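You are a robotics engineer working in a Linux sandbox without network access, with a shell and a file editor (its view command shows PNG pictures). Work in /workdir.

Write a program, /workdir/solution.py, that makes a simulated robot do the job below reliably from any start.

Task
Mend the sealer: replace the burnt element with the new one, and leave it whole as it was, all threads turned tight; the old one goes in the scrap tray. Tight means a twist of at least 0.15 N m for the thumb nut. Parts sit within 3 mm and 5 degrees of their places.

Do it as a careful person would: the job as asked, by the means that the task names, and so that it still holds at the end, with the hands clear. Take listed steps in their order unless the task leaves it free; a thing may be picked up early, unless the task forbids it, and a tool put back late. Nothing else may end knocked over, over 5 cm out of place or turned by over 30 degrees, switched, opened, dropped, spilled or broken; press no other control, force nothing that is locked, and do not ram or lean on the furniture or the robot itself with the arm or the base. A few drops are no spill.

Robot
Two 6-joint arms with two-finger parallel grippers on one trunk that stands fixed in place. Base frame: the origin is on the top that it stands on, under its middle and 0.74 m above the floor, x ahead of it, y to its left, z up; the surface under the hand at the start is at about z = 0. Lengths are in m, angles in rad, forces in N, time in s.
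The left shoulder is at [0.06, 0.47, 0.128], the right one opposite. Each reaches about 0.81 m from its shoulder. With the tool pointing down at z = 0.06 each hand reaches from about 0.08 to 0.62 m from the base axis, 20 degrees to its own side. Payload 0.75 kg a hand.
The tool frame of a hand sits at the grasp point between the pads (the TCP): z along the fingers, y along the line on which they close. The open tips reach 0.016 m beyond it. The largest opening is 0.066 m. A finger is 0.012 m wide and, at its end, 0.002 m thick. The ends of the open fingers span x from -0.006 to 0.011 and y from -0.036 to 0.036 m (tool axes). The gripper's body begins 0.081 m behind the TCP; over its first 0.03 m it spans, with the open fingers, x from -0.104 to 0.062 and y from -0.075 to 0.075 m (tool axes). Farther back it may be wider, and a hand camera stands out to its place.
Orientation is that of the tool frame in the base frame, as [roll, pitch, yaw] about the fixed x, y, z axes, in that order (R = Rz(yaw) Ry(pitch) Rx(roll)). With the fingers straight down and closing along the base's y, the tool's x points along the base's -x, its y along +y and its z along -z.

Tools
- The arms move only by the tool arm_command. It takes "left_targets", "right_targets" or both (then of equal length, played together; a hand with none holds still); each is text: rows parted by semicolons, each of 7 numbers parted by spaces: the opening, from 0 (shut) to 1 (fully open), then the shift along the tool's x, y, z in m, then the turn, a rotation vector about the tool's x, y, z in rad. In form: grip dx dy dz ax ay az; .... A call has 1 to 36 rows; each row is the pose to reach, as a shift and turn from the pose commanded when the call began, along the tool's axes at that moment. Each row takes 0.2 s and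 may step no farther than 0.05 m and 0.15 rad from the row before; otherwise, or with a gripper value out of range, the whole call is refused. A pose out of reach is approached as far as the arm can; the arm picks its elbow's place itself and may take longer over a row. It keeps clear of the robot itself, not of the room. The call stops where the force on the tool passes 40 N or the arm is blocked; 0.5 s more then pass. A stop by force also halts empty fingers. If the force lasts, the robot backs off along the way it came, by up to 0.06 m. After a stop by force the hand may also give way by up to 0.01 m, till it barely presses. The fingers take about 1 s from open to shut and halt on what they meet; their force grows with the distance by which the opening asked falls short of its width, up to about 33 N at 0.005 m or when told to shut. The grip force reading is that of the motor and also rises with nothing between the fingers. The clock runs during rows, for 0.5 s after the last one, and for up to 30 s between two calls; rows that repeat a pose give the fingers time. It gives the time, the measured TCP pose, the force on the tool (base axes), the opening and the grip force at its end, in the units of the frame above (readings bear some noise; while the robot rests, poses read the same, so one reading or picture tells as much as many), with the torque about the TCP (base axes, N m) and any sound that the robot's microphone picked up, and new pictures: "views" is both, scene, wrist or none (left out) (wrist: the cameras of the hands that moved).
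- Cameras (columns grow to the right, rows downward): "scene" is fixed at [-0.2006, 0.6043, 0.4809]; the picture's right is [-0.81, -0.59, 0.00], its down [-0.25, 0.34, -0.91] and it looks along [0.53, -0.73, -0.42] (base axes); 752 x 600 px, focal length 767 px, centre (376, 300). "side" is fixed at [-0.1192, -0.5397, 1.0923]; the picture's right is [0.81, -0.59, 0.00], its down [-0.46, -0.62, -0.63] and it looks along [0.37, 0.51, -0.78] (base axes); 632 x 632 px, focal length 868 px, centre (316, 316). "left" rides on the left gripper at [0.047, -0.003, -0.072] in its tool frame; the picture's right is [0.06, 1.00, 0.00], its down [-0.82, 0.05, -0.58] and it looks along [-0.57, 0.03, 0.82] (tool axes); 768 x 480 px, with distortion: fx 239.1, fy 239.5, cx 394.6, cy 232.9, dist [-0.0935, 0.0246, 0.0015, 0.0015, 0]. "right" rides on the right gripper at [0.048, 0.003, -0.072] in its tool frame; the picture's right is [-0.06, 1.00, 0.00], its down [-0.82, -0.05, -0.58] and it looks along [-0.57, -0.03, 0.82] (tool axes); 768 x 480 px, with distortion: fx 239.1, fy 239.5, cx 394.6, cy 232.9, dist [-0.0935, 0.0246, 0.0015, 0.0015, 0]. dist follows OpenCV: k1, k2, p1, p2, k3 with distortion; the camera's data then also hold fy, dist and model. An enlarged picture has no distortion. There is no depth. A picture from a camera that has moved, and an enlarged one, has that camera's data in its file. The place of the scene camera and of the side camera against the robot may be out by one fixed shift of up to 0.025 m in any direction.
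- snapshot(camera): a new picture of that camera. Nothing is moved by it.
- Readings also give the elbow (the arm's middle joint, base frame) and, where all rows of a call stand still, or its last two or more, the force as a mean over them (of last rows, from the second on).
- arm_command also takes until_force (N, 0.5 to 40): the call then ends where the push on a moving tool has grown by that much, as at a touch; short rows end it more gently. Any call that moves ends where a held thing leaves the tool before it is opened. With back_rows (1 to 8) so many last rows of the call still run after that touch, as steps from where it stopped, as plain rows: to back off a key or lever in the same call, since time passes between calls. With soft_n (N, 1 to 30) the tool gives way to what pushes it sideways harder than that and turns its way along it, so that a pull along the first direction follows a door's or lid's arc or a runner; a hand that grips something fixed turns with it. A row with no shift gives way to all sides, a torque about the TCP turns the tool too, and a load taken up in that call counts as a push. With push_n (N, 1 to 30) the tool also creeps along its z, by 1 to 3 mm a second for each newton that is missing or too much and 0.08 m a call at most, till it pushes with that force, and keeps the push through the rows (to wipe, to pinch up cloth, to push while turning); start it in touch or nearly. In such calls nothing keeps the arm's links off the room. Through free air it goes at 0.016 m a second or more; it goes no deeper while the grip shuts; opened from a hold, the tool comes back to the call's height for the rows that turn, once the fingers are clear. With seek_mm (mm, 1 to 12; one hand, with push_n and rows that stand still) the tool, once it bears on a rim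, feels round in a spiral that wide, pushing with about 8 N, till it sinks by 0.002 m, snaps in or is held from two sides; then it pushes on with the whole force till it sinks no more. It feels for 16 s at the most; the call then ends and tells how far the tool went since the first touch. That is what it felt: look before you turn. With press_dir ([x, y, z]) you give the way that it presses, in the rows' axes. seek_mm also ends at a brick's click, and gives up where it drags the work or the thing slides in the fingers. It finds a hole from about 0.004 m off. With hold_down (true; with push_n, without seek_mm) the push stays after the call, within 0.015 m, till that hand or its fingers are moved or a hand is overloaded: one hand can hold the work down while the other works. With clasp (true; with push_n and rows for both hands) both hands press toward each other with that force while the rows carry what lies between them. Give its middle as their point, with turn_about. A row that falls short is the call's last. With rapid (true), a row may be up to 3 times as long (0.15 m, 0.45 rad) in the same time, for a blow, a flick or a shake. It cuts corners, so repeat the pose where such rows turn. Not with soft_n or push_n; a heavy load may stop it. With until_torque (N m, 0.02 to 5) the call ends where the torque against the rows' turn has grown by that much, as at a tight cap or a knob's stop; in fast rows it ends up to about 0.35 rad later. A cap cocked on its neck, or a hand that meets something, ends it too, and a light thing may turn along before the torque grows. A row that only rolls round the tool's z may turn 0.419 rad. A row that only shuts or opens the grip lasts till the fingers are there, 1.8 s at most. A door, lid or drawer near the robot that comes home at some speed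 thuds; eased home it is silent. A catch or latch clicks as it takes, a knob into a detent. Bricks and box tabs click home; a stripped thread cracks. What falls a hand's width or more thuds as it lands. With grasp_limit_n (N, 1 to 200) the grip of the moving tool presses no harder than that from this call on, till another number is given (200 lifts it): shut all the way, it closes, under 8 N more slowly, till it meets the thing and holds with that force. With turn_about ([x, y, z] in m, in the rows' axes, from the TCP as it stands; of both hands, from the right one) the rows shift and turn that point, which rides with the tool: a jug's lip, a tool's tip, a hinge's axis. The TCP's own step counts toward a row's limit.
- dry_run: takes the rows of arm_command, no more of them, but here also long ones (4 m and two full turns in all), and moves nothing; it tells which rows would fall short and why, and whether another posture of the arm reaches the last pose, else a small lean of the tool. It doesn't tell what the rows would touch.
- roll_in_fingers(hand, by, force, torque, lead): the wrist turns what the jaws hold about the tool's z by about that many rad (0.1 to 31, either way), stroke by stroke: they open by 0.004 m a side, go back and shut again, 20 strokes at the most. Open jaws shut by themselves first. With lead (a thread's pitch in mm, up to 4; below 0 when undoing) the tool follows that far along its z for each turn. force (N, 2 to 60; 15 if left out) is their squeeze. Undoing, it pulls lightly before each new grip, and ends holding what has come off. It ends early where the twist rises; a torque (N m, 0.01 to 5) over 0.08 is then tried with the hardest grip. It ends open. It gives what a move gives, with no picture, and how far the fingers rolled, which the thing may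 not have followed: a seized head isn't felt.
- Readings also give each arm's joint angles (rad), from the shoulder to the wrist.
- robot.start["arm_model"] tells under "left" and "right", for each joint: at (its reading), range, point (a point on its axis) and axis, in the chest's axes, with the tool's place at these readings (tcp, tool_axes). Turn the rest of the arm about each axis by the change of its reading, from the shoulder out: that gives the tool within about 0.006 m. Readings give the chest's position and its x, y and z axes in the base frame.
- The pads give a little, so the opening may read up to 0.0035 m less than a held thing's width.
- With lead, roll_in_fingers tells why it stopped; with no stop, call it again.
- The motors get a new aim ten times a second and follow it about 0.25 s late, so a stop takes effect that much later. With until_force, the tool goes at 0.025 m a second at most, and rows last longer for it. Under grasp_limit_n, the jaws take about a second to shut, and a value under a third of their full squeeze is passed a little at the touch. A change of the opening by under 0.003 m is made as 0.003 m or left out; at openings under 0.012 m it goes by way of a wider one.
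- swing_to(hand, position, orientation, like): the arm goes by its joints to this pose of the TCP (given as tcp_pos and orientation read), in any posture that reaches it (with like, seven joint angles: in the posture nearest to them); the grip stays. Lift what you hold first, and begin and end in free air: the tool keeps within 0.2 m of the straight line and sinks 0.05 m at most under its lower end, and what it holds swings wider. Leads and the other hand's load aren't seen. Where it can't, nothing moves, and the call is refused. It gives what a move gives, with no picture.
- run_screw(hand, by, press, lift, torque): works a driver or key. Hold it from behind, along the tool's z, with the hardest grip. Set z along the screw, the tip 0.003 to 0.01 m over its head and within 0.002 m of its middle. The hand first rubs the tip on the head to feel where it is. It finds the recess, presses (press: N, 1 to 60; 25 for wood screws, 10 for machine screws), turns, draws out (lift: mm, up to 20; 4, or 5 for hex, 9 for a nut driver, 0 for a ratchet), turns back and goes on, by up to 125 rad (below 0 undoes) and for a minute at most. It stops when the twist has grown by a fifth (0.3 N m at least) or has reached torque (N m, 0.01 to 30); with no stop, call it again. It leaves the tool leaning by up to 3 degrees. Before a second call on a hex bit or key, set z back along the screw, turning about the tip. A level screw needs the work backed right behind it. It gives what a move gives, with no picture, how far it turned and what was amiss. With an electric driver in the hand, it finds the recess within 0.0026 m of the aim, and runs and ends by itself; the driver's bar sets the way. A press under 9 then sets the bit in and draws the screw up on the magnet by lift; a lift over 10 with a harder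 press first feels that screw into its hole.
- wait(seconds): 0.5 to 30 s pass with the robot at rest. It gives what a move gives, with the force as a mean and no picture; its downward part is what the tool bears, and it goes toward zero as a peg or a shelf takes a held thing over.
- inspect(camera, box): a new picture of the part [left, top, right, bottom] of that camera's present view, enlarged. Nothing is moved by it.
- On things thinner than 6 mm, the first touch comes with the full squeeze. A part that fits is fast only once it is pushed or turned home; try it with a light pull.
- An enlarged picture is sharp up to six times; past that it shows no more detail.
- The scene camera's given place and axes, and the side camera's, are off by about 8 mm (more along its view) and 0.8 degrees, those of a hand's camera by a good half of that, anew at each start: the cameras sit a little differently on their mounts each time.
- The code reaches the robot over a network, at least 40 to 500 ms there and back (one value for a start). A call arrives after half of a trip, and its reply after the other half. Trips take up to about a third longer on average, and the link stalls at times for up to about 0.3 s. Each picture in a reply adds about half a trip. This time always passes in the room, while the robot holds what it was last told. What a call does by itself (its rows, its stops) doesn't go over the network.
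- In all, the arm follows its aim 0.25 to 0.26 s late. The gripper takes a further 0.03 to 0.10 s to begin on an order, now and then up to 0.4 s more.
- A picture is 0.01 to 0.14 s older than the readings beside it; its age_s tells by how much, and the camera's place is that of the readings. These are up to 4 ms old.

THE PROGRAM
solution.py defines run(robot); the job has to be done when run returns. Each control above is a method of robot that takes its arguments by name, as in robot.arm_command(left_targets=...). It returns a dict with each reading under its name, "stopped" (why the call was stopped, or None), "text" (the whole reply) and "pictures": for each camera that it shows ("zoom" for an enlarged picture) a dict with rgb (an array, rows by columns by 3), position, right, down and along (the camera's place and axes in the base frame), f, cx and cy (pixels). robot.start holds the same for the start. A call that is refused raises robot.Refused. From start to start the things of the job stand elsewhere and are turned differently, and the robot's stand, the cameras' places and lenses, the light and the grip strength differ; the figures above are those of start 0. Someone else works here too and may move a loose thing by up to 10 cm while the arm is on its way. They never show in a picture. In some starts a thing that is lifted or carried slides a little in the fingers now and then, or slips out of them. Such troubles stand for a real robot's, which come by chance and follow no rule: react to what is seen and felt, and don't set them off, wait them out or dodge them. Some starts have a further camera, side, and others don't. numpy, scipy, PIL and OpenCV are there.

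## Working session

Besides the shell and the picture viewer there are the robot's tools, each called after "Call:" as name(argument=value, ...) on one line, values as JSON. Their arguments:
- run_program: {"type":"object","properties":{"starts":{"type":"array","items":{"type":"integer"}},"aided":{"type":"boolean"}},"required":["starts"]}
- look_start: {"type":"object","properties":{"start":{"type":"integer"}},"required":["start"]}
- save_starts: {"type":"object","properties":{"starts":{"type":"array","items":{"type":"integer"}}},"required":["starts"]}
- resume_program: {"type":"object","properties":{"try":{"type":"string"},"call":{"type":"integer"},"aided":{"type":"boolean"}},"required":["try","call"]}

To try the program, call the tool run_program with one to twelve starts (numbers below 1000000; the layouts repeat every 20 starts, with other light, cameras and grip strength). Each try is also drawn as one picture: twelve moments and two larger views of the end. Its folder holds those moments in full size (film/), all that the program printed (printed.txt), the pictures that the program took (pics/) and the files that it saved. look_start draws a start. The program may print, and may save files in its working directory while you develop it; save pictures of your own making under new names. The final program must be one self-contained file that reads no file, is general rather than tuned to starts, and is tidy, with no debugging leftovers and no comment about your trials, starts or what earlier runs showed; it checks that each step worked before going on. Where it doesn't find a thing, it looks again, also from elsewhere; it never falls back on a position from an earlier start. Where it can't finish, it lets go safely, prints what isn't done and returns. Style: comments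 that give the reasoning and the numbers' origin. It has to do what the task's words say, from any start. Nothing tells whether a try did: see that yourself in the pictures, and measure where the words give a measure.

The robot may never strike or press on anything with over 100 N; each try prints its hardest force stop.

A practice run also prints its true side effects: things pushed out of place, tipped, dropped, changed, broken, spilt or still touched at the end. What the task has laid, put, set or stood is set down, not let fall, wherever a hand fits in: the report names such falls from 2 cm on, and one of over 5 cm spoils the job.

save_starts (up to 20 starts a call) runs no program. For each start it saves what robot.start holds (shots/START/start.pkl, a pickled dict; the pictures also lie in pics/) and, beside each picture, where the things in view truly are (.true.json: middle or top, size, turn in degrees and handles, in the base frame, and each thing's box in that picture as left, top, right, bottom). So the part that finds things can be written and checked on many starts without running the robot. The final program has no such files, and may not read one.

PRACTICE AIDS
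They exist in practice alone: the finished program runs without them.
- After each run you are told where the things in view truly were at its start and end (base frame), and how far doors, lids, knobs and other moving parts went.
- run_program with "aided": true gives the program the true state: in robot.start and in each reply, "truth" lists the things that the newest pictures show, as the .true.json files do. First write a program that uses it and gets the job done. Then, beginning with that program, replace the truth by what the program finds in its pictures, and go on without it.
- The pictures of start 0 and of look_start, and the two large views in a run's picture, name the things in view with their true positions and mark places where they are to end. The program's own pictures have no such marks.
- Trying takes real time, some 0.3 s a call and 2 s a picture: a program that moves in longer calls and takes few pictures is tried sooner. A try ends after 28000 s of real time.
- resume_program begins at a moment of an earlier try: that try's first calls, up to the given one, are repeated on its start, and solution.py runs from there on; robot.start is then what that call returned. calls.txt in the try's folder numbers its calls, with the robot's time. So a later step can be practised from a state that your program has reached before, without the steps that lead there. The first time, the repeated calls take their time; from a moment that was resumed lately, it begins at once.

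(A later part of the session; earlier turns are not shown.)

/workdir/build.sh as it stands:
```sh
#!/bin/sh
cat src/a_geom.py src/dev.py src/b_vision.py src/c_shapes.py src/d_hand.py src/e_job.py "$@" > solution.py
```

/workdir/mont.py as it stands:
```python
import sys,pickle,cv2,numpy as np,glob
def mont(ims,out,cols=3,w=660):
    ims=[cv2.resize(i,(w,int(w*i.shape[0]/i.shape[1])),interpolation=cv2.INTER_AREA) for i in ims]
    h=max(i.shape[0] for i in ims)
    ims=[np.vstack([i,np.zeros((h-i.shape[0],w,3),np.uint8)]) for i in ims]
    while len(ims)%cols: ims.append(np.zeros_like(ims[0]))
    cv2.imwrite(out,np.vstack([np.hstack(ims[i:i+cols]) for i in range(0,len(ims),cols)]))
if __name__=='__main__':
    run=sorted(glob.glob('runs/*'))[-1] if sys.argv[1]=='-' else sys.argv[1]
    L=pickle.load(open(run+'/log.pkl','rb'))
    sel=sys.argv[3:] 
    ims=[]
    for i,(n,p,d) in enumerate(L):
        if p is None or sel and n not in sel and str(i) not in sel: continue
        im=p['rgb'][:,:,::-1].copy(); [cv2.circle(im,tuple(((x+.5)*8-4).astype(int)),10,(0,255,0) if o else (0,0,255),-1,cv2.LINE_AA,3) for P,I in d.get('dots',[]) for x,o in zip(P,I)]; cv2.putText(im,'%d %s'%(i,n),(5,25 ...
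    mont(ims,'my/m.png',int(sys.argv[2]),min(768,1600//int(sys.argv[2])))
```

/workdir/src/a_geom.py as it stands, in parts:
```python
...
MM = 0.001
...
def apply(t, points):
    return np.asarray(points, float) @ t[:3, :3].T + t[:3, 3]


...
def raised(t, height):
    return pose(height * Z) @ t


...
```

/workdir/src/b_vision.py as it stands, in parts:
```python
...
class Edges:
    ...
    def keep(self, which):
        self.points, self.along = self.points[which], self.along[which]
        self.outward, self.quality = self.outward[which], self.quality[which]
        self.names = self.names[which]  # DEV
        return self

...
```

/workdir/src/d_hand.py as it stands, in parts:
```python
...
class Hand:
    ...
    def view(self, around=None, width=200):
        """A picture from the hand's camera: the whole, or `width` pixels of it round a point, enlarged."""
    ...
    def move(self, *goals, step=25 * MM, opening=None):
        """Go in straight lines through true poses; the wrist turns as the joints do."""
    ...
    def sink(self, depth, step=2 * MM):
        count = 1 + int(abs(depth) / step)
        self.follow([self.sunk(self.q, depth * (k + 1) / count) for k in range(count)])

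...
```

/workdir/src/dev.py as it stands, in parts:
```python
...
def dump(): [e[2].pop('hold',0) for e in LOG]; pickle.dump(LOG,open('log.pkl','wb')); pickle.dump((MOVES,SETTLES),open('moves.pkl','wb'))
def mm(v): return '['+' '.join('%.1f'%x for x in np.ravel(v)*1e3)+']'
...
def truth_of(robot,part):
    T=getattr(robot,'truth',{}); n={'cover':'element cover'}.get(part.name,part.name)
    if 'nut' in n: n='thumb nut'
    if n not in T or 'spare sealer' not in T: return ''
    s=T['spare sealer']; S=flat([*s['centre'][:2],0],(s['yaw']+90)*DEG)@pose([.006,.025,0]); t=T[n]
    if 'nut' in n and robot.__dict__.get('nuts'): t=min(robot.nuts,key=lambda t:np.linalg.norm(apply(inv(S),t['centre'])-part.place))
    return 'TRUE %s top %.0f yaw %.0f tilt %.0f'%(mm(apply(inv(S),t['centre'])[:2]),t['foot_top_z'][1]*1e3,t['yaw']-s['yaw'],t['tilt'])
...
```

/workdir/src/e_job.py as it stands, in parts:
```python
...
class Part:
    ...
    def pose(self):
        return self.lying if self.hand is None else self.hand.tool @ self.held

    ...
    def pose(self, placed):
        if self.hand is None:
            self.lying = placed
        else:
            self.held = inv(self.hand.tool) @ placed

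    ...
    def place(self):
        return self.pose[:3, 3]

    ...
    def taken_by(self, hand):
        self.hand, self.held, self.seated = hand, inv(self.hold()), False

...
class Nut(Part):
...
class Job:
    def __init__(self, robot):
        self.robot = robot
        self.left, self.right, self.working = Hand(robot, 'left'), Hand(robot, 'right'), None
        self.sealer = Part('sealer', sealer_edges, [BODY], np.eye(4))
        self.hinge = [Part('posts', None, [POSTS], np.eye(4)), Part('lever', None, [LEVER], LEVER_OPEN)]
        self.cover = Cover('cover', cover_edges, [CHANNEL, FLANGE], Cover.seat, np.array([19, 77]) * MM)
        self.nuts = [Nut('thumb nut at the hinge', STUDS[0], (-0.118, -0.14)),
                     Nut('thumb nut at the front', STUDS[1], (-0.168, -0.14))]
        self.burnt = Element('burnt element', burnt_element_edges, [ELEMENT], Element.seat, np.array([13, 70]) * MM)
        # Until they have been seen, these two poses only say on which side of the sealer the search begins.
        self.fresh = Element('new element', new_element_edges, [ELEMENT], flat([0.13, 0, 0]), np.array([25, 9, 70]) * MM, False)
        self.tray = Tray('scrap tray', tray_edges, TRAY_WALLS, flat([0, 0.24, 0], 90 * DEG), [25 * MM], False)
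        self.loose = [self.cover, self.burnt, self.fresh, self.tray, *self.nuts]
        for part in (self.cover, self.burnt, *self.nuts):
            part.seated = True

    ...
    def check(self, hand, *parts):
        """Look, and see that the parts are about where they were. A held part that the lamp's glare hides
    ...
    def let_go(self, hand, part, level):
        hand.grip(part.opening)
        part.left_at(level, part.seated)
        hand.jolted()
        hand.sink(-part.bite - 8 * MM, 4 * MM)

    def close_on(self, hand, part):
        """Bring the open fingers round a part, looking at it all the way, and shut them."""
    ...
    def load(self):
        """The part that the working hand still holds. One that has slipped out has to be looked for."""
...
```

```bash
cd /workdir && grep -v "settle\|CLOSE" runs/026_start7/notes.txt | sed 's/thumb nut at the /nut_/; s/  measure /  m /; s/-0\.0/0/g' | awk '/CHECKPOINT 9/{p=1} p' | cut -c1-160 | head -30; grep -n CLOSE runs/026_start7/notes.txt | tail -5;  python mont.py runs/026_start7 2 80 112 113 117
```

```text
CHECKPOINT 9 call 479
===== screw the nut_hinge back on pic 99
look 99 r 0.99 101 moved [-0.7 0 0.1] [-119.3 -145.2 69.5][-0.1 -0.2] gap 42.1 
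  MISS nut_hinge 0.00 0 [-117.8 -143.9 18.0][0.0 0.0 69.0] moved [0.0 0.0 -0.1]  TRUE [-163.0 -151.0] top 29 yaw -40 tilt 47
SETBACK the nut_hinge is not where it was call 481
sealer 0.87 264 [-0.4 -0.1 -0.2][0.2 0.0 0.1]
look 101 r 0.89 270 moved [0.1 0.5 0.1] [-19.6 -38.8 184.5][0.0 -0.1] gap 66.0 
look 102 r 0.82 133 moved [-0.5 -0.7 -0.5] [-160.3 -101.1 147.7][-0.3 -0.3] gap 66.0 
  find nut_hinge [18.0] 0.65 62 [-162.8 -153.6 18.2][0 0.0 -0.2] TRUE [-163.0 -151.0] top 29 yaw -40 tilt 47
look 103 r 0.62 5 moved [0.0 0.0 0.0] [-163.1 -155.3 69.8][0.1 -0.3] gap 42.1 
  m nut_hinge 0.62 60 [-160.0 -157.7 18.0][0.0 0 -0.6] moved [2.8 -4.1 -0.1]  TRUE [-163.0 -151.0] top 29 yaw -40 tilt 47
look 104 r 0.00 0 moved [0.0 0.0 0.0] [-162.2 -159.7 42.3][0.0 -0.2] gap 42.1 
  MISS nut_hinge 0.59 57 [-159.9 -157.8 17.8][0 0 -1.4] moved [0.1 -0.2 -0.1]  TRUE [-163.0 -151.0] top 29 yaw -40 tilt 47
SETBACK the nut_hinge is not where it was call 493
sealer 0.89 266 [-1.1 -0.3 -0.7][0.1 0.2 0.1]
look 106 r 0.90 269 moved [-0.2 0 1.0] [-20.6 -38.5 184.9][0 -0.2] gap 66.0 
look 107 r 0.81 131 moved [-0.9 -0.5 -0.5] [-161.0 -101.5 147.6][-0.2 -0.2] gap 66.0 
  find nut_hinge [18.0] 0.61 59 [-163.0 -153.6 18.2][0 0.0 -0.4] TRUE [-163.0 -151.0] top 29 yaw -40 tilt 47
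  find nut_hinge [77.0] 0.63 39 [-48.9 43.7 77.0][0 0 0.2] TRUE [-163.0 -151.0] top 29 yaw -40 tilt 47
  find nut_hinge [95.0] 0.86 42 [-47.7 43.9 94.9][0 0.0 -0.6] TRUE [-163.0 -151.0] top 29 yaw -40 tilt 47
look 108 r 0.89 200 moved [-0.3 0.5 0.6] [-124.8 -38.5 174.8][0.0 0.2] gap 66.0 
  find nut_hinge [18.0] 0.58 56 [-163.8 -149.6 18.0][0.0 0.0 0.3] TRUE [-163.0 -151.0] top 29 yaw -40 tilt 47
  find nut_hinge [77.0] 0.40 38 [-0.5 -89.7 77.1][0 0 -0.2] TRUE [-163.0 -151.0] top 29 yaw -40 tilt 47
  find nut_hinge [95.0] 0.45 43 [-19.1 -82.5 95.0][0.0 0.0 0.2] TRUE [-163.0 -151.0] top 29 yaw -40 tilt 47
look 109 r 0.90 273 moved [0.6 -0.4 -0.7] [-19.8 -40.2 184.3][0.1 -0.1] gap 66.0 
  find nut_hinge [18.0] 0.48 46 [146.0 -92.3 18.0][0.0 0.0 0.1] TRUE [-163.0 -151.0] top 29 yaw -40 tilt 47
  find nut_hinge [77.0] 0.45 43 [108.3 1.3 77.0][0 0 -0.4] TRUE [-163.0 -151.0] top 29 yaw -40 tilt 47
  find nut_hinge [95.0] 0.60 58 [-38.0 59.8 95.0][0.0 0 -1.0] TRUE [-163.0 -151.0] top 29 yaw -40 tilt 47
look 110 r 0.87 125 moved [0.1 -0.2 -0.4] [80.2 0.5 149.6][0.2 0.3] gap 66.0 
  find nut_hinge [18.0] 0.41 39 [154.5 -89.3 18.0][0 0.0 0] TRUE [-163.0 -151.0] top 29 yaw -40 tilt 47
462:  CLOSE [-22.4] solid 6 row 14 of 15 [198.6 -66.8 147.9][-0.0 -0.0]
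466:  CLOSE [-7.6] solid 7 row 0 of 11 [176.6 -62.9 154.9][0.2 0.4]
476:  CLOSE [-34.6] solid 6 row 18 of 21 [229.8 -87.7 135.0][-0.0 -0.0]
480:  CLOSE [-33.5] solid 6 row 2 of 8 [227.1 -86.0 140.3][0.7 0.5]
481:  CLOSE [-24.3] solid 6 row 0 of 16 [210.7 -83.2 152.5][1.2 0.9]
```

View /workdir/my/m.png

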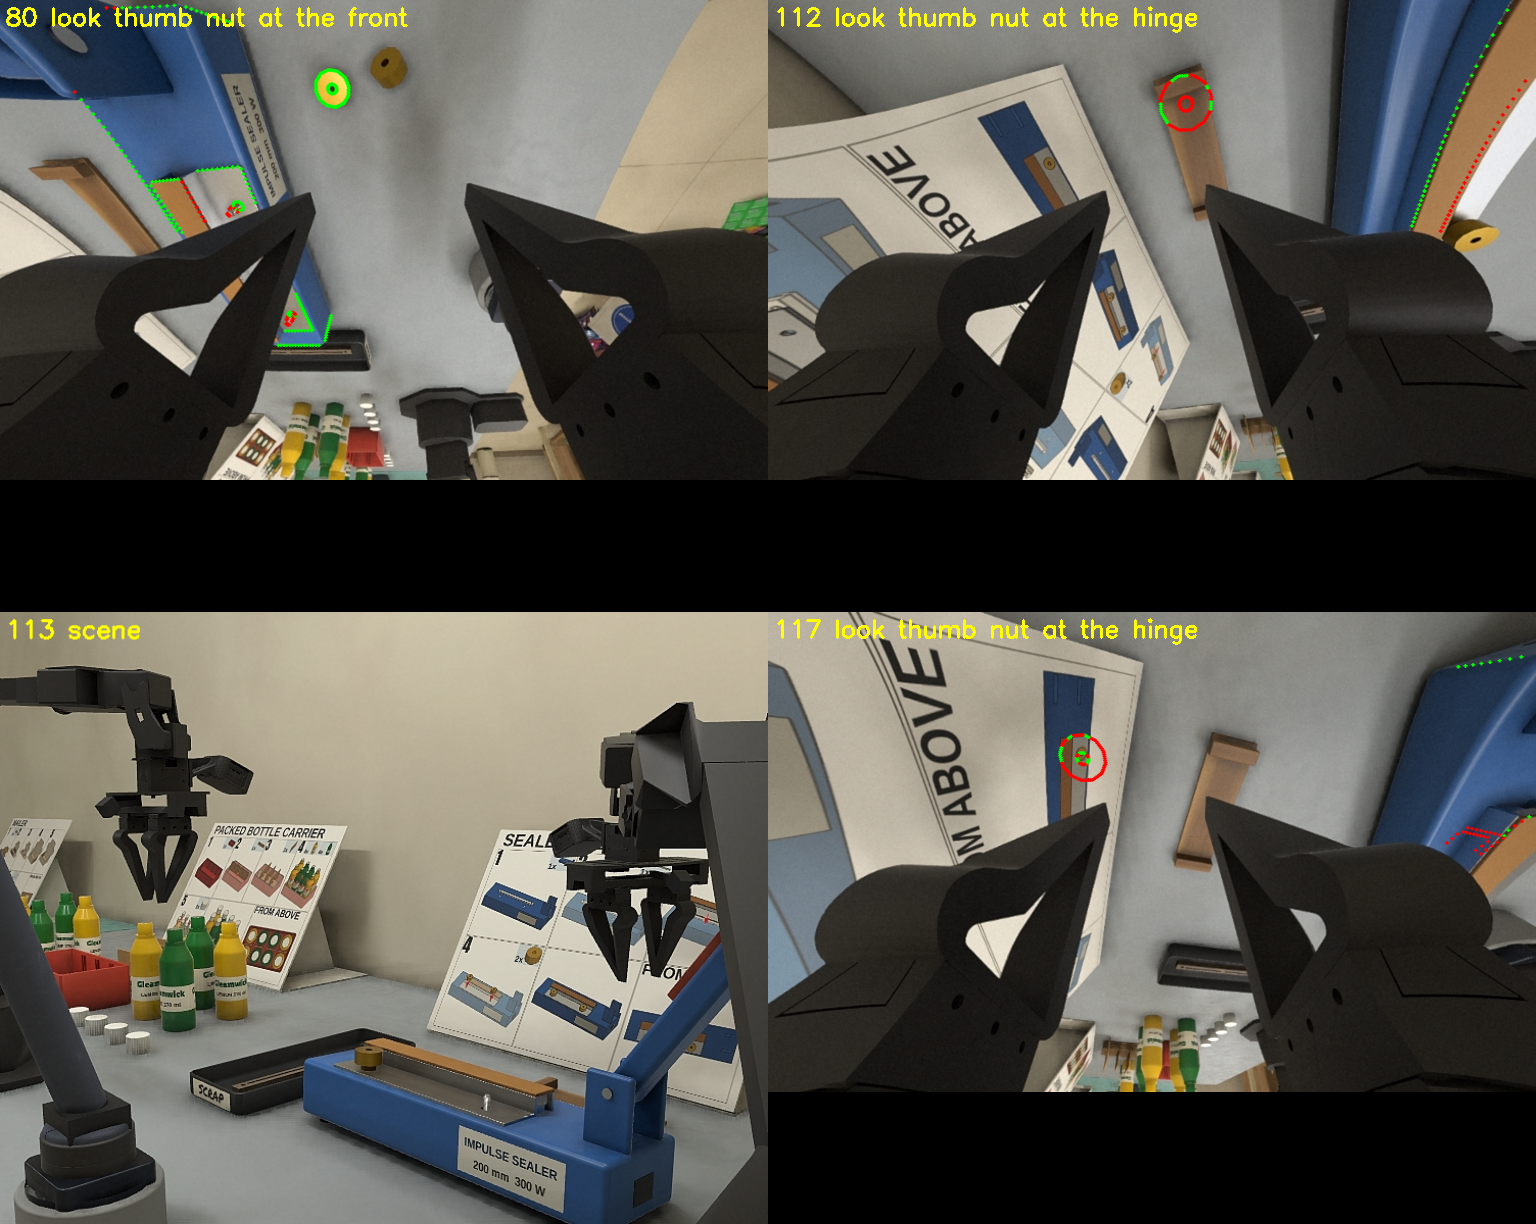

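```bash
cd /workdir && sed -n 337,345p runs/026_start7/calls.txt; sed -n 84,90p runs/026_start2/calls.txt; sed -n 193,198p runs/026_start0/calls.txt; ls runs/026_start7/pics | head -3; ls runs/026_start7/pics | wc -l; grep -h "SOUND" runs/026_start*/notes.txt runs/025_start*/notes.txt | cut -c1-200 | sort | uniq -c; grep -c "held thing left" runs/0[12][0-9]_start*/notes.txt | grep -v ":0"; grep -n "CHECKPOINT" runs/026_start7/notes.txt | tr '\n' ' '; cat x7.py | head -30
```

```text
337 534.6 s arm_command
338 534.7 s snapshot
339 536.7 s arm_command
340 537.7 s arm_command
341 539.1 s arm_command
342 540.9 s arm_command
343 540.9 s snapshot
344 542.5 s wait
345 543.5 s arm_command
84 145.4 s arm_command
85 148.6 s arm_command
86 148.6 s snapshot
87 149.9 s arm_command
88 151.6 s arm_command
89 151.7 s snapshot
90 153.3 s wait
193 353.6 s arm_command
194 355.3 s arm_command
195 356.4 s arm_command
196 358.9 s arm_command
197 359.0 s snapshot
198 360.8 s wait
000_left.json
000_left.png
000_right.json
280
runs/017_start14/notes.txt:2
runs/022_start0/notes.txt:2
runs/024_start0/notes.txt:2
runs/025_start1/notes.txt:2
runs/025_start14/notes.txt:2
runs/025_start5/notes.txt:4
runs/026_start0/notes.txt:2
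runs/026_start2/notes.txt:2
runs/026_start7/notes.txt:2
3:CHECKPOINT 1 call 0 13:CHECKPOINT 2 call 11 88:CHECKPOINT 3 call 99 159:CHECKPOINT 4 call 187 179:CHECKPOINT 5 call 208 207:CHECKPOINT 6 call 236 237:CHECKPOINT 7 call 263 314:CHECKPOINT 8 call 331 426:CHECKPOINT 9 call 479 
def tq(h): return float(np.array(h.reply[h.side+'_ft_torque'])@h.read[:3,2])
def run(robot):
    robot,(job,k)=load('/workdir/runs/014_start3/ck_near.pkl',robot); h=job.right; nut=job.nuts[1]
    def pr(pic=True):
        t=tq(h); s='%.3f lag %.1f tq %.3f gap %.1f'%(h.q[ROLL],1e3*(h.chain.inverse(h.commanded,h.q)[ROLL]-h.q[ROLL]),t,h.gap*1e3)
        y=[x['yaw'] for x in robot.snapshot(camera='right')['truth'] if x['name']=='thumb nut' and x['centre'][2]>.05] if pic else ''
        print(s,mm(h.place),y); return t
    try:
        h.roll(-0.1,0); pr(); a=-.1
        while a<1.2:
            a+=.07; h.roll(a,0)
            if pr()<-.4: break
        h.grip(nut.opening); pr(); h.grip(0); pr()
        a=h.q[ROLL]
        for i in range(14):
            a-=.04; h.roll(a,0); pr()
    finally: dump()
```

```bash
cd /workdir && for s in 0 2 3 6 7 8; do echo "== $s"; grep "held \[" runs/026_start$s/notes.txt | sed 's/thumb nut at the /nut_/; s/  measure //; s/ element/_el/' | awk '{n=$1; match($0,/held \[[^]]*\]\[[^]]*\]/); h=substr($0,RSTART+5,RLENGTH-5); if(n!=p){printf "\n%s:",n}; p=n; printf " %s",h}' | sed 's/-0\.0/0/g; s/0\.0/0/g' | cut -c1-260; echo; done
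```

```text
== 0

nut_hinge: [1.1 0.3 0.7][0.2 0 -2.2] [1.1 0.3 0.7][0.1 0.1 -2.7] [1.4 0.4 0.1][-0.2 0.4 -2.7] [1.4 0.4 0.1][-0.1 0.4 -2.7]
nut_front: [0.6 0 0.4][0.1 0.1 2.3] [0.5 0.1 0.4][0.1 0 2.3] [0.7 0.1 0][0 0.3 2.7] [0.8 0.1 -0.1][0 0.2 3.1]
cover: [-0.2 0.5 0][0 -0.4 0.1] [-0.1 0.7 0][-0.1 -0.4 0] [-0.1 0.6 0][-0.1 -0.4 0]
burnt_el: [-0.2 -0.5 -0.9][0 0 0] [-0.1 -0.5 -0.8][0.1 0 0] [0 -0.5 -1.0][0 0 0]
new_el: [0.3 -0.6 -1.0][0.7 0 0.5] [0.3 -0.5 -1.0][0.6 0 0.5] [0.3 -0.5 -1.1][0.6 0 0.4] [0.3 -0.6 -1.1][0.6 0 0.4] [0.2 -0.5 -1.1][0.6 0 0.4] [0.2 -0.6 -0.9][0.6 0 0.4]
cover: [0 0 0.3][0.9 -0.4 -0.3] [0 0 0.4][0.9 -0.4 -0.3] [0 -0.1 0.5][1.0 -0.5 -0.3] [0 0 0.5][0.9 -0.6 -0.3] [0 -0.1 1.3][2.6 -0.6 -0.3]
nut_front: [1.3 0.3 -0.1][-0.3 0.2 2.7] [1.4 0.3 -0.3][-0.2 0.3 2.7] [1.3 0.3 -0.3][-0.2 0.4 2.9] [1.3 0.3 -0.2][-0.3 0.3 2.5] [1.3 0.3 -0.2][-0.3 0.3 2.3] [1.3 0.3 -0.1][-0.2 0.3 2.3] [1.3 0.3 -0.2][-0.2 0.3 3.0] [1.3 0.3 -0.3][-0.1 0.3 3.1] [1.3 0.3 -0.2][-0
nut_hinge: [1.8 0.4 1.2][0 0.4 -6.8] [1.8 0.4 1.1][0.1 0.4 -7.8] [1.7 0.4 1.2][0 0.4 -7.5] [1.8 0.4 1.1][0 0.5 -7.3] [1.8 0.4 1.1][0 0.4 -5.8] [1.7 0.4 1.2][-0.1 0.3 -6.0] [1.8 0.5 1.1][-0.1 0.3 -5.6]

== 2

nut_hinge: [-0.9 -0.2 -1.0][0 0.3 5.6]

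== 3

nut_hinge: [0.3 0 -1.6][0 0.7 5.2] [0.4 0.1 -1.8][0 0.8 4.9] [0.6 0.1 -2.1][-0.1 1.2 6.0] [0.5 0.1 -2.0][-0.1 1.1 6.7]
nut_front: [0.5 0.2 0.8][0.1 0 -1.6] [0.5 0.2 0.7][0 0.1 -2.7] [0.8 0.3 0.4][0.1 0.2 -2.7] [0.8 0.3 0.4][0 0.2 -2.8]
cover: [-0.1 0.1 0.6][-1.2 0.1 0.2] [-0.1 0.2 0.6][-1.3 0.1 0.2] [-0.1 0.1 0.6][-1.3 0.1 0.2]
burnt_el: [0 -0.6 0.7][0 0 -0.1] [0.1 -0.6 0.7][0 -0.1 0] [0.1 -0.5 0.5][-0.1 0 0]
new_el: [0.2 -0.2 0.5][0.2 0 -0.2] [0.2 0 0.9][-0.1 0 -0.2] [0.2 -0.1 0.6][0.1 0 -0.2] [0.2 -0.2 0.6][0.1 0 -0.2] [0.2 -0.1 0.6][0 0 -0.1] [0.1 -0.1 0.6][0 0 -0.1] [0.1 -0.1 0.4][-0.3 0 -0.1]
cover: [0.1 0.4 1.0][0.4 0.1 -0.1] [0.1 0.5 1.0][0.3 0 -0.1] [0.1 0.4 1.0][0.4 0.1 -0.1] [0.1 0.4 1.0][0.4 0.1 -0.1] [0.1 0.4 1.2][0.6 0.1 -0.1] [0.1 0.4 1.4][1.4 0 -0.1]
nut_front: [1.2 0.4 0.1][0.1 0.5 -2.1] [1.2 0.4 0.3][0.3 0.2 -2.3] [1.2 0.4 0.3][0.2 0.1 -2.1] [1.3 0.4 0.1][0.1 0.5 -2.8] [1.3 0.4 0][0 0.5 -2.9] [1.3 0.4 0][-0.1 0.5 -2.9] [1.3 0.4 -0.1][0 0.6 -2.8]
nut_hinge: [1.9 0.3 0][-0.1 0.4 3.2] [2.0 0.3 0][-0.1 0.4 3.9] [1.9 0.3 0.1][-0.1 0.4 4.3] [1.9 0.3 0][0 0.4 4.3] [1.9 0.4 0.1][-0.1 0.2 4.3]

== 6

nut_hinge: [0.8 0 -0.4][0.1 0.3 -4.6] [0.8 0 -0.4][0.2 0.4 -5.6] [1.1 0 -0.8][-0.1 0.6 -7.4] [1.0 0 -0.7][-0.1 0.6 -6.7]
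nut_front: [1.1 0.1 0][0 0.3 -3.7] [1.1 0.1 0.1][0 0.2 -5.1] [1.4 0.1 -0.4][-0.3 0.6 -7.1] [1.3 0.1 -0.3][-0.2 0.6 -7.5]
cover: [-0.1 0.5 0.9][0.2 -0.5 0.2] [-0.1 0.6 0.6][-0.1 -0.5 0.1] [-0.1 0.5 0.6][0 -0.4 0.1]
burnt_el: [-0.3 1.1 -1.0][0.6 0 -0.2] [-0.2 1.1 -1.0][0.7 0 -0.2] [-0.2 1.1 -1.1][0.6 0 -0.2]
new_el: [-0.5 -0.3 0.4][0.6 -0.1 -0.4] [-0.4 -0.3 0.5][0.7 -0.3 -0.4] [-0.4 -0.3 0.4][0.6 -0.3 -0.4] [-0.4 -0.4 0][1.5 -0.2 -0.4]
cover: [0 0.8 1.3][0.1 -0.3 -0.3] [0.1 0.9 1.3][0.1 -0.3 -0.3] [0 0.8 1.4][0.1 -0.4 -0.3] [0 0.8 1.4][0.1 -0.3 -0.3] [0 0.8 1.7][0.5 -0.4 -0.3] [0 0.8 1.8][1.0 -0.4 -0.3]
nut_front: [2.0 0.5 0.6][0 0.3 -6.0] [2.0 0.5 0.6][0.1 0.1 -4.8] [2.1 0.5 0.6][0.1 0.1 -4.3] [2.1 0.5 0.5][-0.1 0.3 -6.0] [2.0 0.4 0.7][-0.1 0.2 -6.0] [1.7 0.4 0.9][-0.1 -0.1 -5.0]
nut_hinge: [1.7 0.4 0.9][0.1 0.1 -6.2] [1.7 0.4 0.8][0 0.1 -6.2] [1.7 0.5 0.8][-0.1 0.1 -6.0] [1.7 0.5 0.9][-0.1 0.1 -5.4] [1.7 0.5 0.8][-0.1 0.1 -5.7] [1.8 0.5 0.6][-0.2 0 -5.0]

== 7

nut_hinge: [0.8 0 -0.5][-0.1 0.3 -5.2] [0.7 0 -0.4][0 0.3 -4.6] [0.9 0.1 -0.8][-0.3 0.5 -6.9] [1.3 0.2 -1.8][-0.3 1.1 -5.5]
nut_front: [0 -0.2 -1.1][-0.1 0.4 -4.1] [-0.1 -0.2 -1.1][0 0.4 -3.8] [0.2 -0.1 -1.5][-0.1 0.6 -6.4] [0.2 -0.1 -1.5][-0.2 0.6 -6.2]
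cover: [-0.1 0.9 -0.6][0.4 -0.4 0.3] [0 1.2 -2.5][-2.2 -0.2 0.1] [0 1.1 -2.5][-2.2 -0.1 0.1]
burnt_el: [-0.2 -0.8 1.5][-0.3 0 -0.1] [-0.1 -0.9 1.6][-0.2 0 0] [-0.1 -0.9 1.4][-0.3 0 0]
new_el: [-0.4 0.4 2.0][-0.1 0 -0.2] [-0.3 0.4 2.2][0 0 -0.2] [-0.3 0.4 2.2][0 0 -0.2] [-0.3 0.3 2.0][0.3 0 -0.2]
cover: [0.1 0.9 0.8][-0.7 0.1 -0.3] [0.1 1.0 0.8][-0.7 0 -0.3] [0.1 1.0 0.9][-0.7 0 -0.2] [0.1 1.0 0.9][-0.7 -0.1 -0.2] [0 0.8 1.7][0.2 0 -0.2] [0.1 0.9 0.9][-0.7 -0.1 -0.2] [0 0.8 1.6][0 -0.1 -0.2] [0 0.8 1.5][0 -0.1 -0.2] [0.1 1.1 0.7][-1.0 -0.1 -0.2]
nut_front: [1.3 0.2 0.4][0 0.2 -5.3] [1.8 0.3 -1.2][-0.1 1.0 -4.5] [1.8 0.3 -1.2][-0.2 0.9 -3.8] [1.9 0.4 -1.3][-0.3 1.2 -4.9] [1.9 0.3 -1.3][-0.3 1.1 -5.3] [1.4 0.3 -0.5][0 0.4 -4.5]

== 8

nut_hinge: [1.0 0.3 0.3][0.1 0.2 -3.6] [1.0 0.3 0.3][0.1 0.2 -3.3] [1.1 0.4 0.1][-0.1 0.4 -3.6] [1.1 0.4 0.2][0 0.4 -3.8]
nut_front: [0.2 0 -0.6][-0.1 0.5 5.9] [0.5 0.1 -0.9][-0.2 0.6 3.0] [0.7 0.1 -1.2][-0.1 0.8 6.5] [0.7 0.1 -1.3][-0.1 0.8 6.8]
cover: [0 0.2 0.3][-0.5 -0.3 0.1] [0 0.3 0.3][-0.6 -0.4 0.1] [0 0.2 0.3][-0.5 -0.4 0.1]
burnt_el: [0 0.2 -0.1][-0.2 0 0.1] [0 0.3 0][-0.1 0 0] [0 0.2 -0.2][-0.2 0 0.1]
new_el: [1.1 -0.4 0.5][0.2 0.1 0.4] [0.9 -0.4 1.1][0.6 0.1 0.4] [1.0 -0.4 0.6][0.4 0.1 0.3] [0.9 -0.5 0.9][0.8 0.1 0.3] [-0.1 -0.6 0.3][1.5 0 0.1]
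cover: [0 0.2 -0.2][-0.6 0.1 -0.1] [0.1 0.3 -0.3][-0.5 0.2 -0.1] [0 0.1 0.6][0.4 0.2 0] [0 0.1 0.5][0.2 0.2 0] [0 0.1 0.5][0.2 0.2 0] [0 0.1 0.5][0.2 0.2 0] [0 0.2 0.5][0.6 -0.2 -0.1]
nut_front: [1.2 0.2 0.1][-0.2 0.1 4.6] [1.1 0.2 0.1][0.1 0 4.6] [1.2 0.2 0.1][0.1 0 4.9] [1.2 0.2 0][-0.1 0.2 4.6] [1.1 0.2 0.1][-0.1 0.2 4.7] [1.2 0.2 0][-0.1 0.2 4.9] [1.2 0.2 0][-0.1 0.2 4.9] [0.9 0.2 0.4][0 -0.2 4.8]
nut_hinge: [1.2 0.3 1.0][0.1 0.1 -4.3] [1.3 0.3 0.9][-0.1 0.1 -5.0] [1.3 0.3 0.9][0 0.2 -4.4] [1.1 0.3 1.2][-0.2 -0.2 -5.0]
```

```bash
cd /workdir && cat > x9.py <<'E'
VAR=0
def run(robot):
    robot,(job,k)=load('/workdir/runs/026_start7/ck_8.pkl',robot); h=job.right; nut=job.nuts[1]
    def zoom(tag):
        v=h.view(apply(h.tool,[0,0,.012]),200); keep(tag,v.picture,{}); d=robot.last
        print(tag,mm(h.place),'gap %.1f'%(h.gap*1e3),truth_of(robot,nut))
    try:
        if VAR==1:
            Nut.bite=11*MM
            g=Nut.grasp; Nut.grasp=lambda s,hand: g(s,hand)@pose([-3*MM,0,0])
        job.close_on(h,nut); nut.taken_by(h); zoom('shut')
        for i in range(8):
            try: h.sink(-2.5*MM if i<4 else -10*MM)
            except Setback as e: print(e); print(robot.last['text'][:900]); zoom('slipped'); break
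            zoom('up%d'%i)
    finally: dump()
E
sh build.sh x9.py
```

```text
(no output)
```

Call:
resume_program(try="026_start7", call=331, aided=true)

```text
start 7: the program ran to its end; ended at 551 s after 26 calls; force stops 0; side effects: sp nut0 is still touched; picture: runs/027_start7/film.png
truly, at the start (base frame, m): new element middle [0.465, -0.102, 0.021], turned -89.0 degrees; element cover middle [0.278, -0.065, 0.067], turned -90.0 degrees; thumb nut middle [0.263, 0.005, 0.07], turned -90.0 degrees; thumb nut middle [0.263, -0.135, 0.07], turned -90.0 degrees; burnt element middle [0.297, -0.065, 0.069], turned -90.0 degrees; scrap top [0.327, 0.175, 0.004], turned -90.0 degrees; spare sealer arm middle [0.297, -0.35, 0.25], turned to 125.0 degrees (shut 0.0, open 125.0); spare sealer middle [0.291, -0.09, 0.056], turned -90.0 degrees; scrap tray middle [0.327, 0.175, 0.013], turned -90.0 degrees; element rest middle [0.465, -0.102, 0.008], turned -89.0 degrees; leaflet middle [0.648, 0.002, 0.133], turned -91.0 degrees; bottle cap middle [0.237, 0.405, 0.011], turned 90.0 degrees; refill bottle middle [0.327, 0.465, 0.07], turned -168.0 degrees; refill bottle middle [0.412, 0.465, 0.07], turned -121.0 degrees
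truly, at the end (base frame, m): new element middle [0.297, -0.066, 0.069], turned -90.0 degrees; element cover middle [0.278, -0.065, 0.067], turned -90.0 degrees; thumb nut middle [0.129, -0.213, 0.047], turned -121.0 degrees; thumb nut middle [0.179, -0.208, 0.009], turned -113.0 degrees; burnt element middle [0.329, 0.177, 0.009], turned 0.0 degrees; scrap top [0.327, 0.175, 0.004], turned -90.0 degrees; spare sealer middle [0.291, -0.09, 0.056], turned -90.0 degrees; bottle cap middle [0.237, 0.405, 0.011], turned 90.0 degrees; scrap tray middle [0.327, 0.175, 0.013], turned -90.0 degrees; spare sealer arm middle [0.297, -0.35, 0.25], turned to 125.0 degrees (shut 0.0, open 125.0); refill bottle middle [0.327, 0.465, 0.07], turned -168.0 degrees; bottle cap middle [0.237, 0.465, 0.011], turned 90.0 degrees; refill bottle middle [0.412, 0.465, 0.07], turned -121.0 degrees; bottle cap middle [0.237, 0.525, 0.011], turned 90.0 degrees; element rest middle [0.466, -0.102, 0.008], turned -89.0 degrees; refill bottle middle [0.327, 0.55, 0.07], turned 98.0 degrees
truly, parts that move: spare sealer arm turns from 0 (shut) to 125 (open) degrees: 125 at the start, 125 to 125 on the way, 125 at the end
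shut [-168.0 -143.0 24.6] gap 23.1 TRUE [-168.0 -141.0] top 18 yaw -33 tilt 1
up0 [-168.1 -144.0 26.0] gap 23.1 TRUE [-168.0 -142.0] top 20 yaw -33 tilt 1
up1 [-168.0 -145.0 27.7] gap 23.1 TRUE [-168.0 -143.0] top 21 yaw -33 tilt 1
up2 [-167.9 -145.8 29.5] gap 23.1 TRUE [-168.0 -144.0] top 23 yaw -33 tilt 1
up3 [-168.1 -146.5 31.2] gap 23.1 TRUE [-168.0 -144.0] top 25 yaw -32 tilt 2
up4 [-167.9 -147.3 40.8] gap 22.9 TRUE [-168.0 -147.0] top 27 yaw -31 tilt 0
up5 [-167.8 -147.5 50.0] gap 22.9 TRUE [-168.0 -147.0] top 37 yaw -31 tilt 0
up6 [-167.8 -148.1 59.9] gap 22.9 TRUE [-168.0 -148.0] top 47 yaw -31 tilt 0
up7 [-167.8 -148.6 69.5] gap 22.9 TRUE [-168.0 -148.0] top 56 yaw -31 tilt 0
```

```bash
cd /workdir; python mont.py runs/027_start7 3 shut up3 up4
```

```text
(no output)
```

View /workdir/my/m.png

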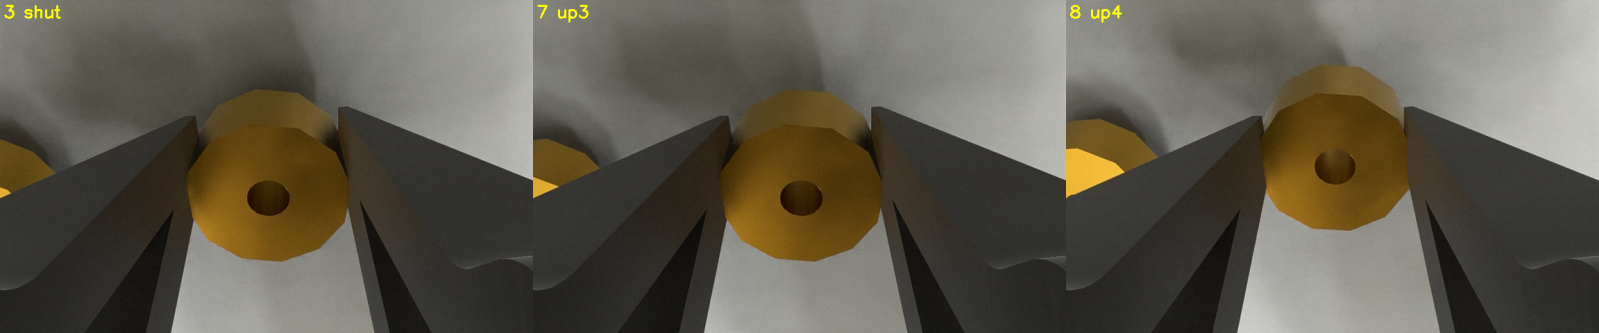

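```bash
cd /workdir && sed -i 's/^VAR=0/VAR=1/; s/Nut.bite=11\*MM/Nut.bite=14*MM/' x9.py && sh build.sh x9.py
```

```text
(no output)
```

Call:
resume_program(try="026_start7", call=331, aided=true)

```text
start 7: the program ran to its end; ended at 553 s after 27 calls; force stops 0; side effects: sp nut0 is still touched; picture: runs/028_start7/film.png
truly, at the start (base frame, m): new element middle [0.465, -0.102, 0.021], turned -89.0 degrees; element cover middle [0.278, -0.065, 0.067], turned -90.0 degrees; thumb nut middle [0.263, 0.005, 0.07], turned -90.0 degrees; thumb nut middle [0.263, -0.135, 0.07], turned -90.0 degrees; burnt element middle [0.297, -0.065, 0.069], turned -90.0 degrees; scrap top [0.327, 0.175, 0.004], turned -90.0 degrees; spare sealer arm middle [0.297, -0.35, 0.25], turned to 125.0 degrees (shut 0.0, open 125.0); spare sealer middle [0.291, -0.09, 0.056], turned -90.0 degrees; scrap tray middle [0.327, 0.175, 0.013], turned -90.0 degrees; element rest middle [0.465, -0.102, 0.008], turned -89.0 degrees; leaflet middle [0.648, 0.002, 0.133], turned -91.0 degrees; bottle cap middle [0.237, 0.405, 0.011], turned 90.0 degrees; refill bottle middle [0.327, 0.465, 0.07], turned -168.0 degrees; refill bottle middle [0.412, 0.465, 0.07], turned -121.0 degrees
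truly, at the end (base frame, m): new element middle [0.297, -0.066, 0.069], turned -90.0 degrees; element cover middle [0.278, -0.065, 0.067], turned -90.0 degrees; thumb nut middle [0.125, -0.213, 0.056], turned -122.0 degrees; thumb nut middle [0.179, -0.208, 0.009], turned -113.0 degrees; burnt element middle [0.329, 0.177, 0.009], turned 0.0 degrees; scrap top [0.327, 0.175, 0.004], turned -90.0 degrees; spare sealer middle [0.291, -0.09, 0.056], turned -90.0 degrees; bottle cap middle [0.237, 0.405, 0.011], turned 90.0 degrees; scrap tray middle [0.327, 0.175, 0.013], turned -90.0 degrees; spare sealer arm middle [0.297, -0.35, 0.25], turned to 125.0 degrees (shut 0.0, open 125.0); refill bottle middle [0.327, 0.465, 0.07], turned -168.0 degrees; bottle cap middle [0.237, 0.465, 0.011], turned 90.0 degrees; refill bottle middle [0.412, 0.465, 0.07], turned -121.0 degrees; bottle cap middle [0.237, 0.525, 0.011], turned 90.0 degrees; refill bottle middle [0.327, 0.55, 0.07], turned 98.0 degrees; element rest middle [0.466, -0.102, 0.008], turned -89.0 degrees
truly, parts that move: spare sealer arm turns from 0 (shut) to 125 (open) degrees: 125 at the start, 125 to 125 on the way, 125 at the end
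shut [-167.8 -139.8 19.2] gap 23.4 TRUE [-169.0 -141.0] top 18 yaw -33 tilt 1
up0 [-168.4 -141.0 21.1] gap 23.4 TRUE [-169.0 -142.0] top 20 yaw -33 tilt 0
up1 [-168.7 -142.2 23.0] gap 23.4 TRUE [-169.0 -144.0] top 22 yaw -33 tilt 0
up2 [-169.0 -142.8 25.1] gap 23.4 TRUE [-170.0 -145.0] top 24 yaw -33 tilt 0
up3 [-169.6 -144.1 26.7] gap 23.4 TRUE [-170.0 -146.0] top 26 yaw -33 tilt 1
up4 [-169.7 -144.9 36.4] gap 23.4 TRUE [-171.0 -147.0] top 36 yaw -33 tilt 1
up5 [-170.1 -145.1 46.1] gap 23.4 TRUE [-171.0 -147.0] top 45 yaw -32 tilt 1
up6 [-170.2 -146.0 55.9] gap 23.4 TRUE [-171.0 -148.0] top 55 yaw -32 tilt 1
up7 [-170.6 -146.5 66.3] gap 23.4 TRUE [-172.0 -148.0] top 65 yaw -32 tilt 1
```

```bash
cd /workdir && cat > x9.py <<'E'
def run(robot):
    robot,(job,k)=load('/workdir/runs/026_start7/ck_8.pkl',robot); h=job.right; nut=job.nuts[1]
    g=Nut.grasp
    def rel():
        robot.snapshot(camera='right'); t=min(robot.nuts,key=lambda t:abs(t['centre'][2]-h.place[2])+abs(t['centre'][0]-.129))
        return '%.0f/%d'%(t['foot_top_z'][1]*1e3-h.place[2]*1e3+16,t['tilt'])
    try:
        for bite,dx in ((14,3),(14,0),(11,0),(8,3),(14,3),(8,0)):
            Nut.bite=bite*MM; Nut.grasp=lambda s,hand: g(s,hand)@pose([-dx*MM,0,0])
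            job.close_on(h,nut); nut.taken_by(h); out=[rel()]; low=h.tool
            for i in range(3):
                h.sink(-5*MM); h.move(raised(low,20*MM),step=8*MM); out.append(rel())
                h.move(raised(pose(.04*Y)@low,50*MM)); h.move(raised(low,15*MM)); out.append(rel())
                h.move(raised(low,3*MM),step=3*MM)
            print(bite,dx,out)
            job.check(h,nut); h.sink(nut.place[2]-18*MM+2*MM); job.let_go(h,nut,18*MM)
    except Setback as e: print(bite,dx,out,e)
    finally: dump()
E
sh build.sh x9.py
```

```text
(no output)
```

Call:
resume_program(try="026_start7", call=331, aided=true)

```text
start 7: the program ran to its end; ended at 751 s after 208 calls; force stops 0; side effects: none; picture: runs/029_start7/film.png
truly, at the start (base frame, m): new element middle [0.465, -0.102, 0.021], turned -89.0 degrees; element cover middle [0.278, -0.065, 0.067], turned -90.0 degrees; thumb nut middle [0.263, 0.005, 0.07], turned -90.0 degrees; thumb nut middle [0.263, -0.135, 0.07], turned -90.0 degrees; burnt element middle [0.297, -0.065, 0.069], turned -90.0 degrees; scrap top [0.327, 0.175, 0.004], turned -90.0 degrees; spare sealer arm middle [0.297, -0.35, 0.25], turned to 125.0 degrees (shut 0.0, open 125.0); spare sealer middle [0.291, -0.09, 0.056], turned -90.0 degrees; scrap tray middle [0.327, 0.175, 0.013], turned -90.0 degrees; element rest middle [0.465, -0.102, 0.008], turned -89.0 degrees; leaflet middle [0.648, 0.002, 0.133], turned -91.0 degrees; bottle cap middle [0.237, 0.405, 0.011], turned 90.0 degrees; refill bottle middle [0.327, 0.465, 0.07], turned -168.0 degrees; refill bottle middle [0.412, 0.465, 0.07], turned -121.0 degrees
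truly, at the end (base frame, m): new element middle [0.297, -0.066, 0.069], turned -90.0 degrees; element cover middle [0.278, -0.065, 0.067], turned -90.0 degrees; thumb nut middle [0.132, -0.215, 0.009], turned -127.0 degrees; thumb nut middle [0.179, -0.208, 0.009], turned -113.0 degrees; burnt element middle [0.329, 0.177, 0.009], turned 0.0 degrees; scrap top [0.327, 0.175, 0.004], turned -90.0 degrees; spare sealer middle [0.291, -0.09, 0.056], turned -90.0 degrees; bottle cap middle [0.237, 0.405, 0.011], turned 90.0 degrees; scrap tray middle [0.327, 0.175, 0.013], turned -90.0 degrees; refill bottle middle [0.327, 0.465, 0.07], turned -168.0 degrees; bottle cap middle [0.237, 0.465, 0.011], turned 90.0 degrees; spare sealer arm middle [0.297, -0.35, 0.25], turned to 125.0 degrees (shut 0.0, open 125.0); refill bottle middle [0.412, 0.465, 0.07], turned -121.0 degrees; bottle cap middle [0.237, 0.525, 0.011], turned 90.0 degrees; element rest middle [0.466, -0.102, 0.008], turned -89.0 degrees; refill bottle middle [0.327, 0.55, 0.07], turned 98.0 degrees
truly, parts that move: spare sealer arm turns from 0 (shut) to 125 (open) degrees: 125 at the start, 125 to 125 on the way, 125 at the end
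14 3 ['16/1', '16/1', '15/1', '16/1', '16/1', '16/1', '15/1']
14 0 ['15/1', '15/1', '15/1', '15/1', '15/1', '15/1', '15/1']
11 0 ['12/0', '12/0', '12/0', '12/0', '12/0', '12/0', '12/0']
8 3 ['8/0', '9/0', '9/0', '9/0', '9/0', '9/1', '8/0']
14 3 ['14/0', '15/0', '15/0', '14/0', '15/0', '14/0', '13/0']
8 0 ['8/1', '8/1', '8/1', '9/1', '9/1', '9/1', '8/1']
```

```bash
cd /workdir && cat > t22.py <<'E'
import pickle,cv2,numpy as np
from mont import mont
ims=[]
for run,idx in (('025_start1',[98,99]),('026_start7',[80,103]),('026_start2',[17]),('025_start1',[96])):
    L=pickle.load(open('runs/%s/log.pkl'%run,'rb'))
    for i in idx:
        rgb=L[i][1]['rgb'].astype(np.float32); r,g,b=np.moveaxis(rgb,-1,0)
        q=np.minimum(2*g-r-b,r-b)/(rgb.sum(-1)+25)
        v=np.clip(q*1500+60,0,255).astype(np.uint8)
        ims+= [L[i][1]['rgb'][:,:,::-1].copy(),cv2.applyColorMap(v,cv2.COLORMAP_TURBO)]
mont(ims,'my/m.png',4,480)
E
python t22.py
```

```text
(no output)
```

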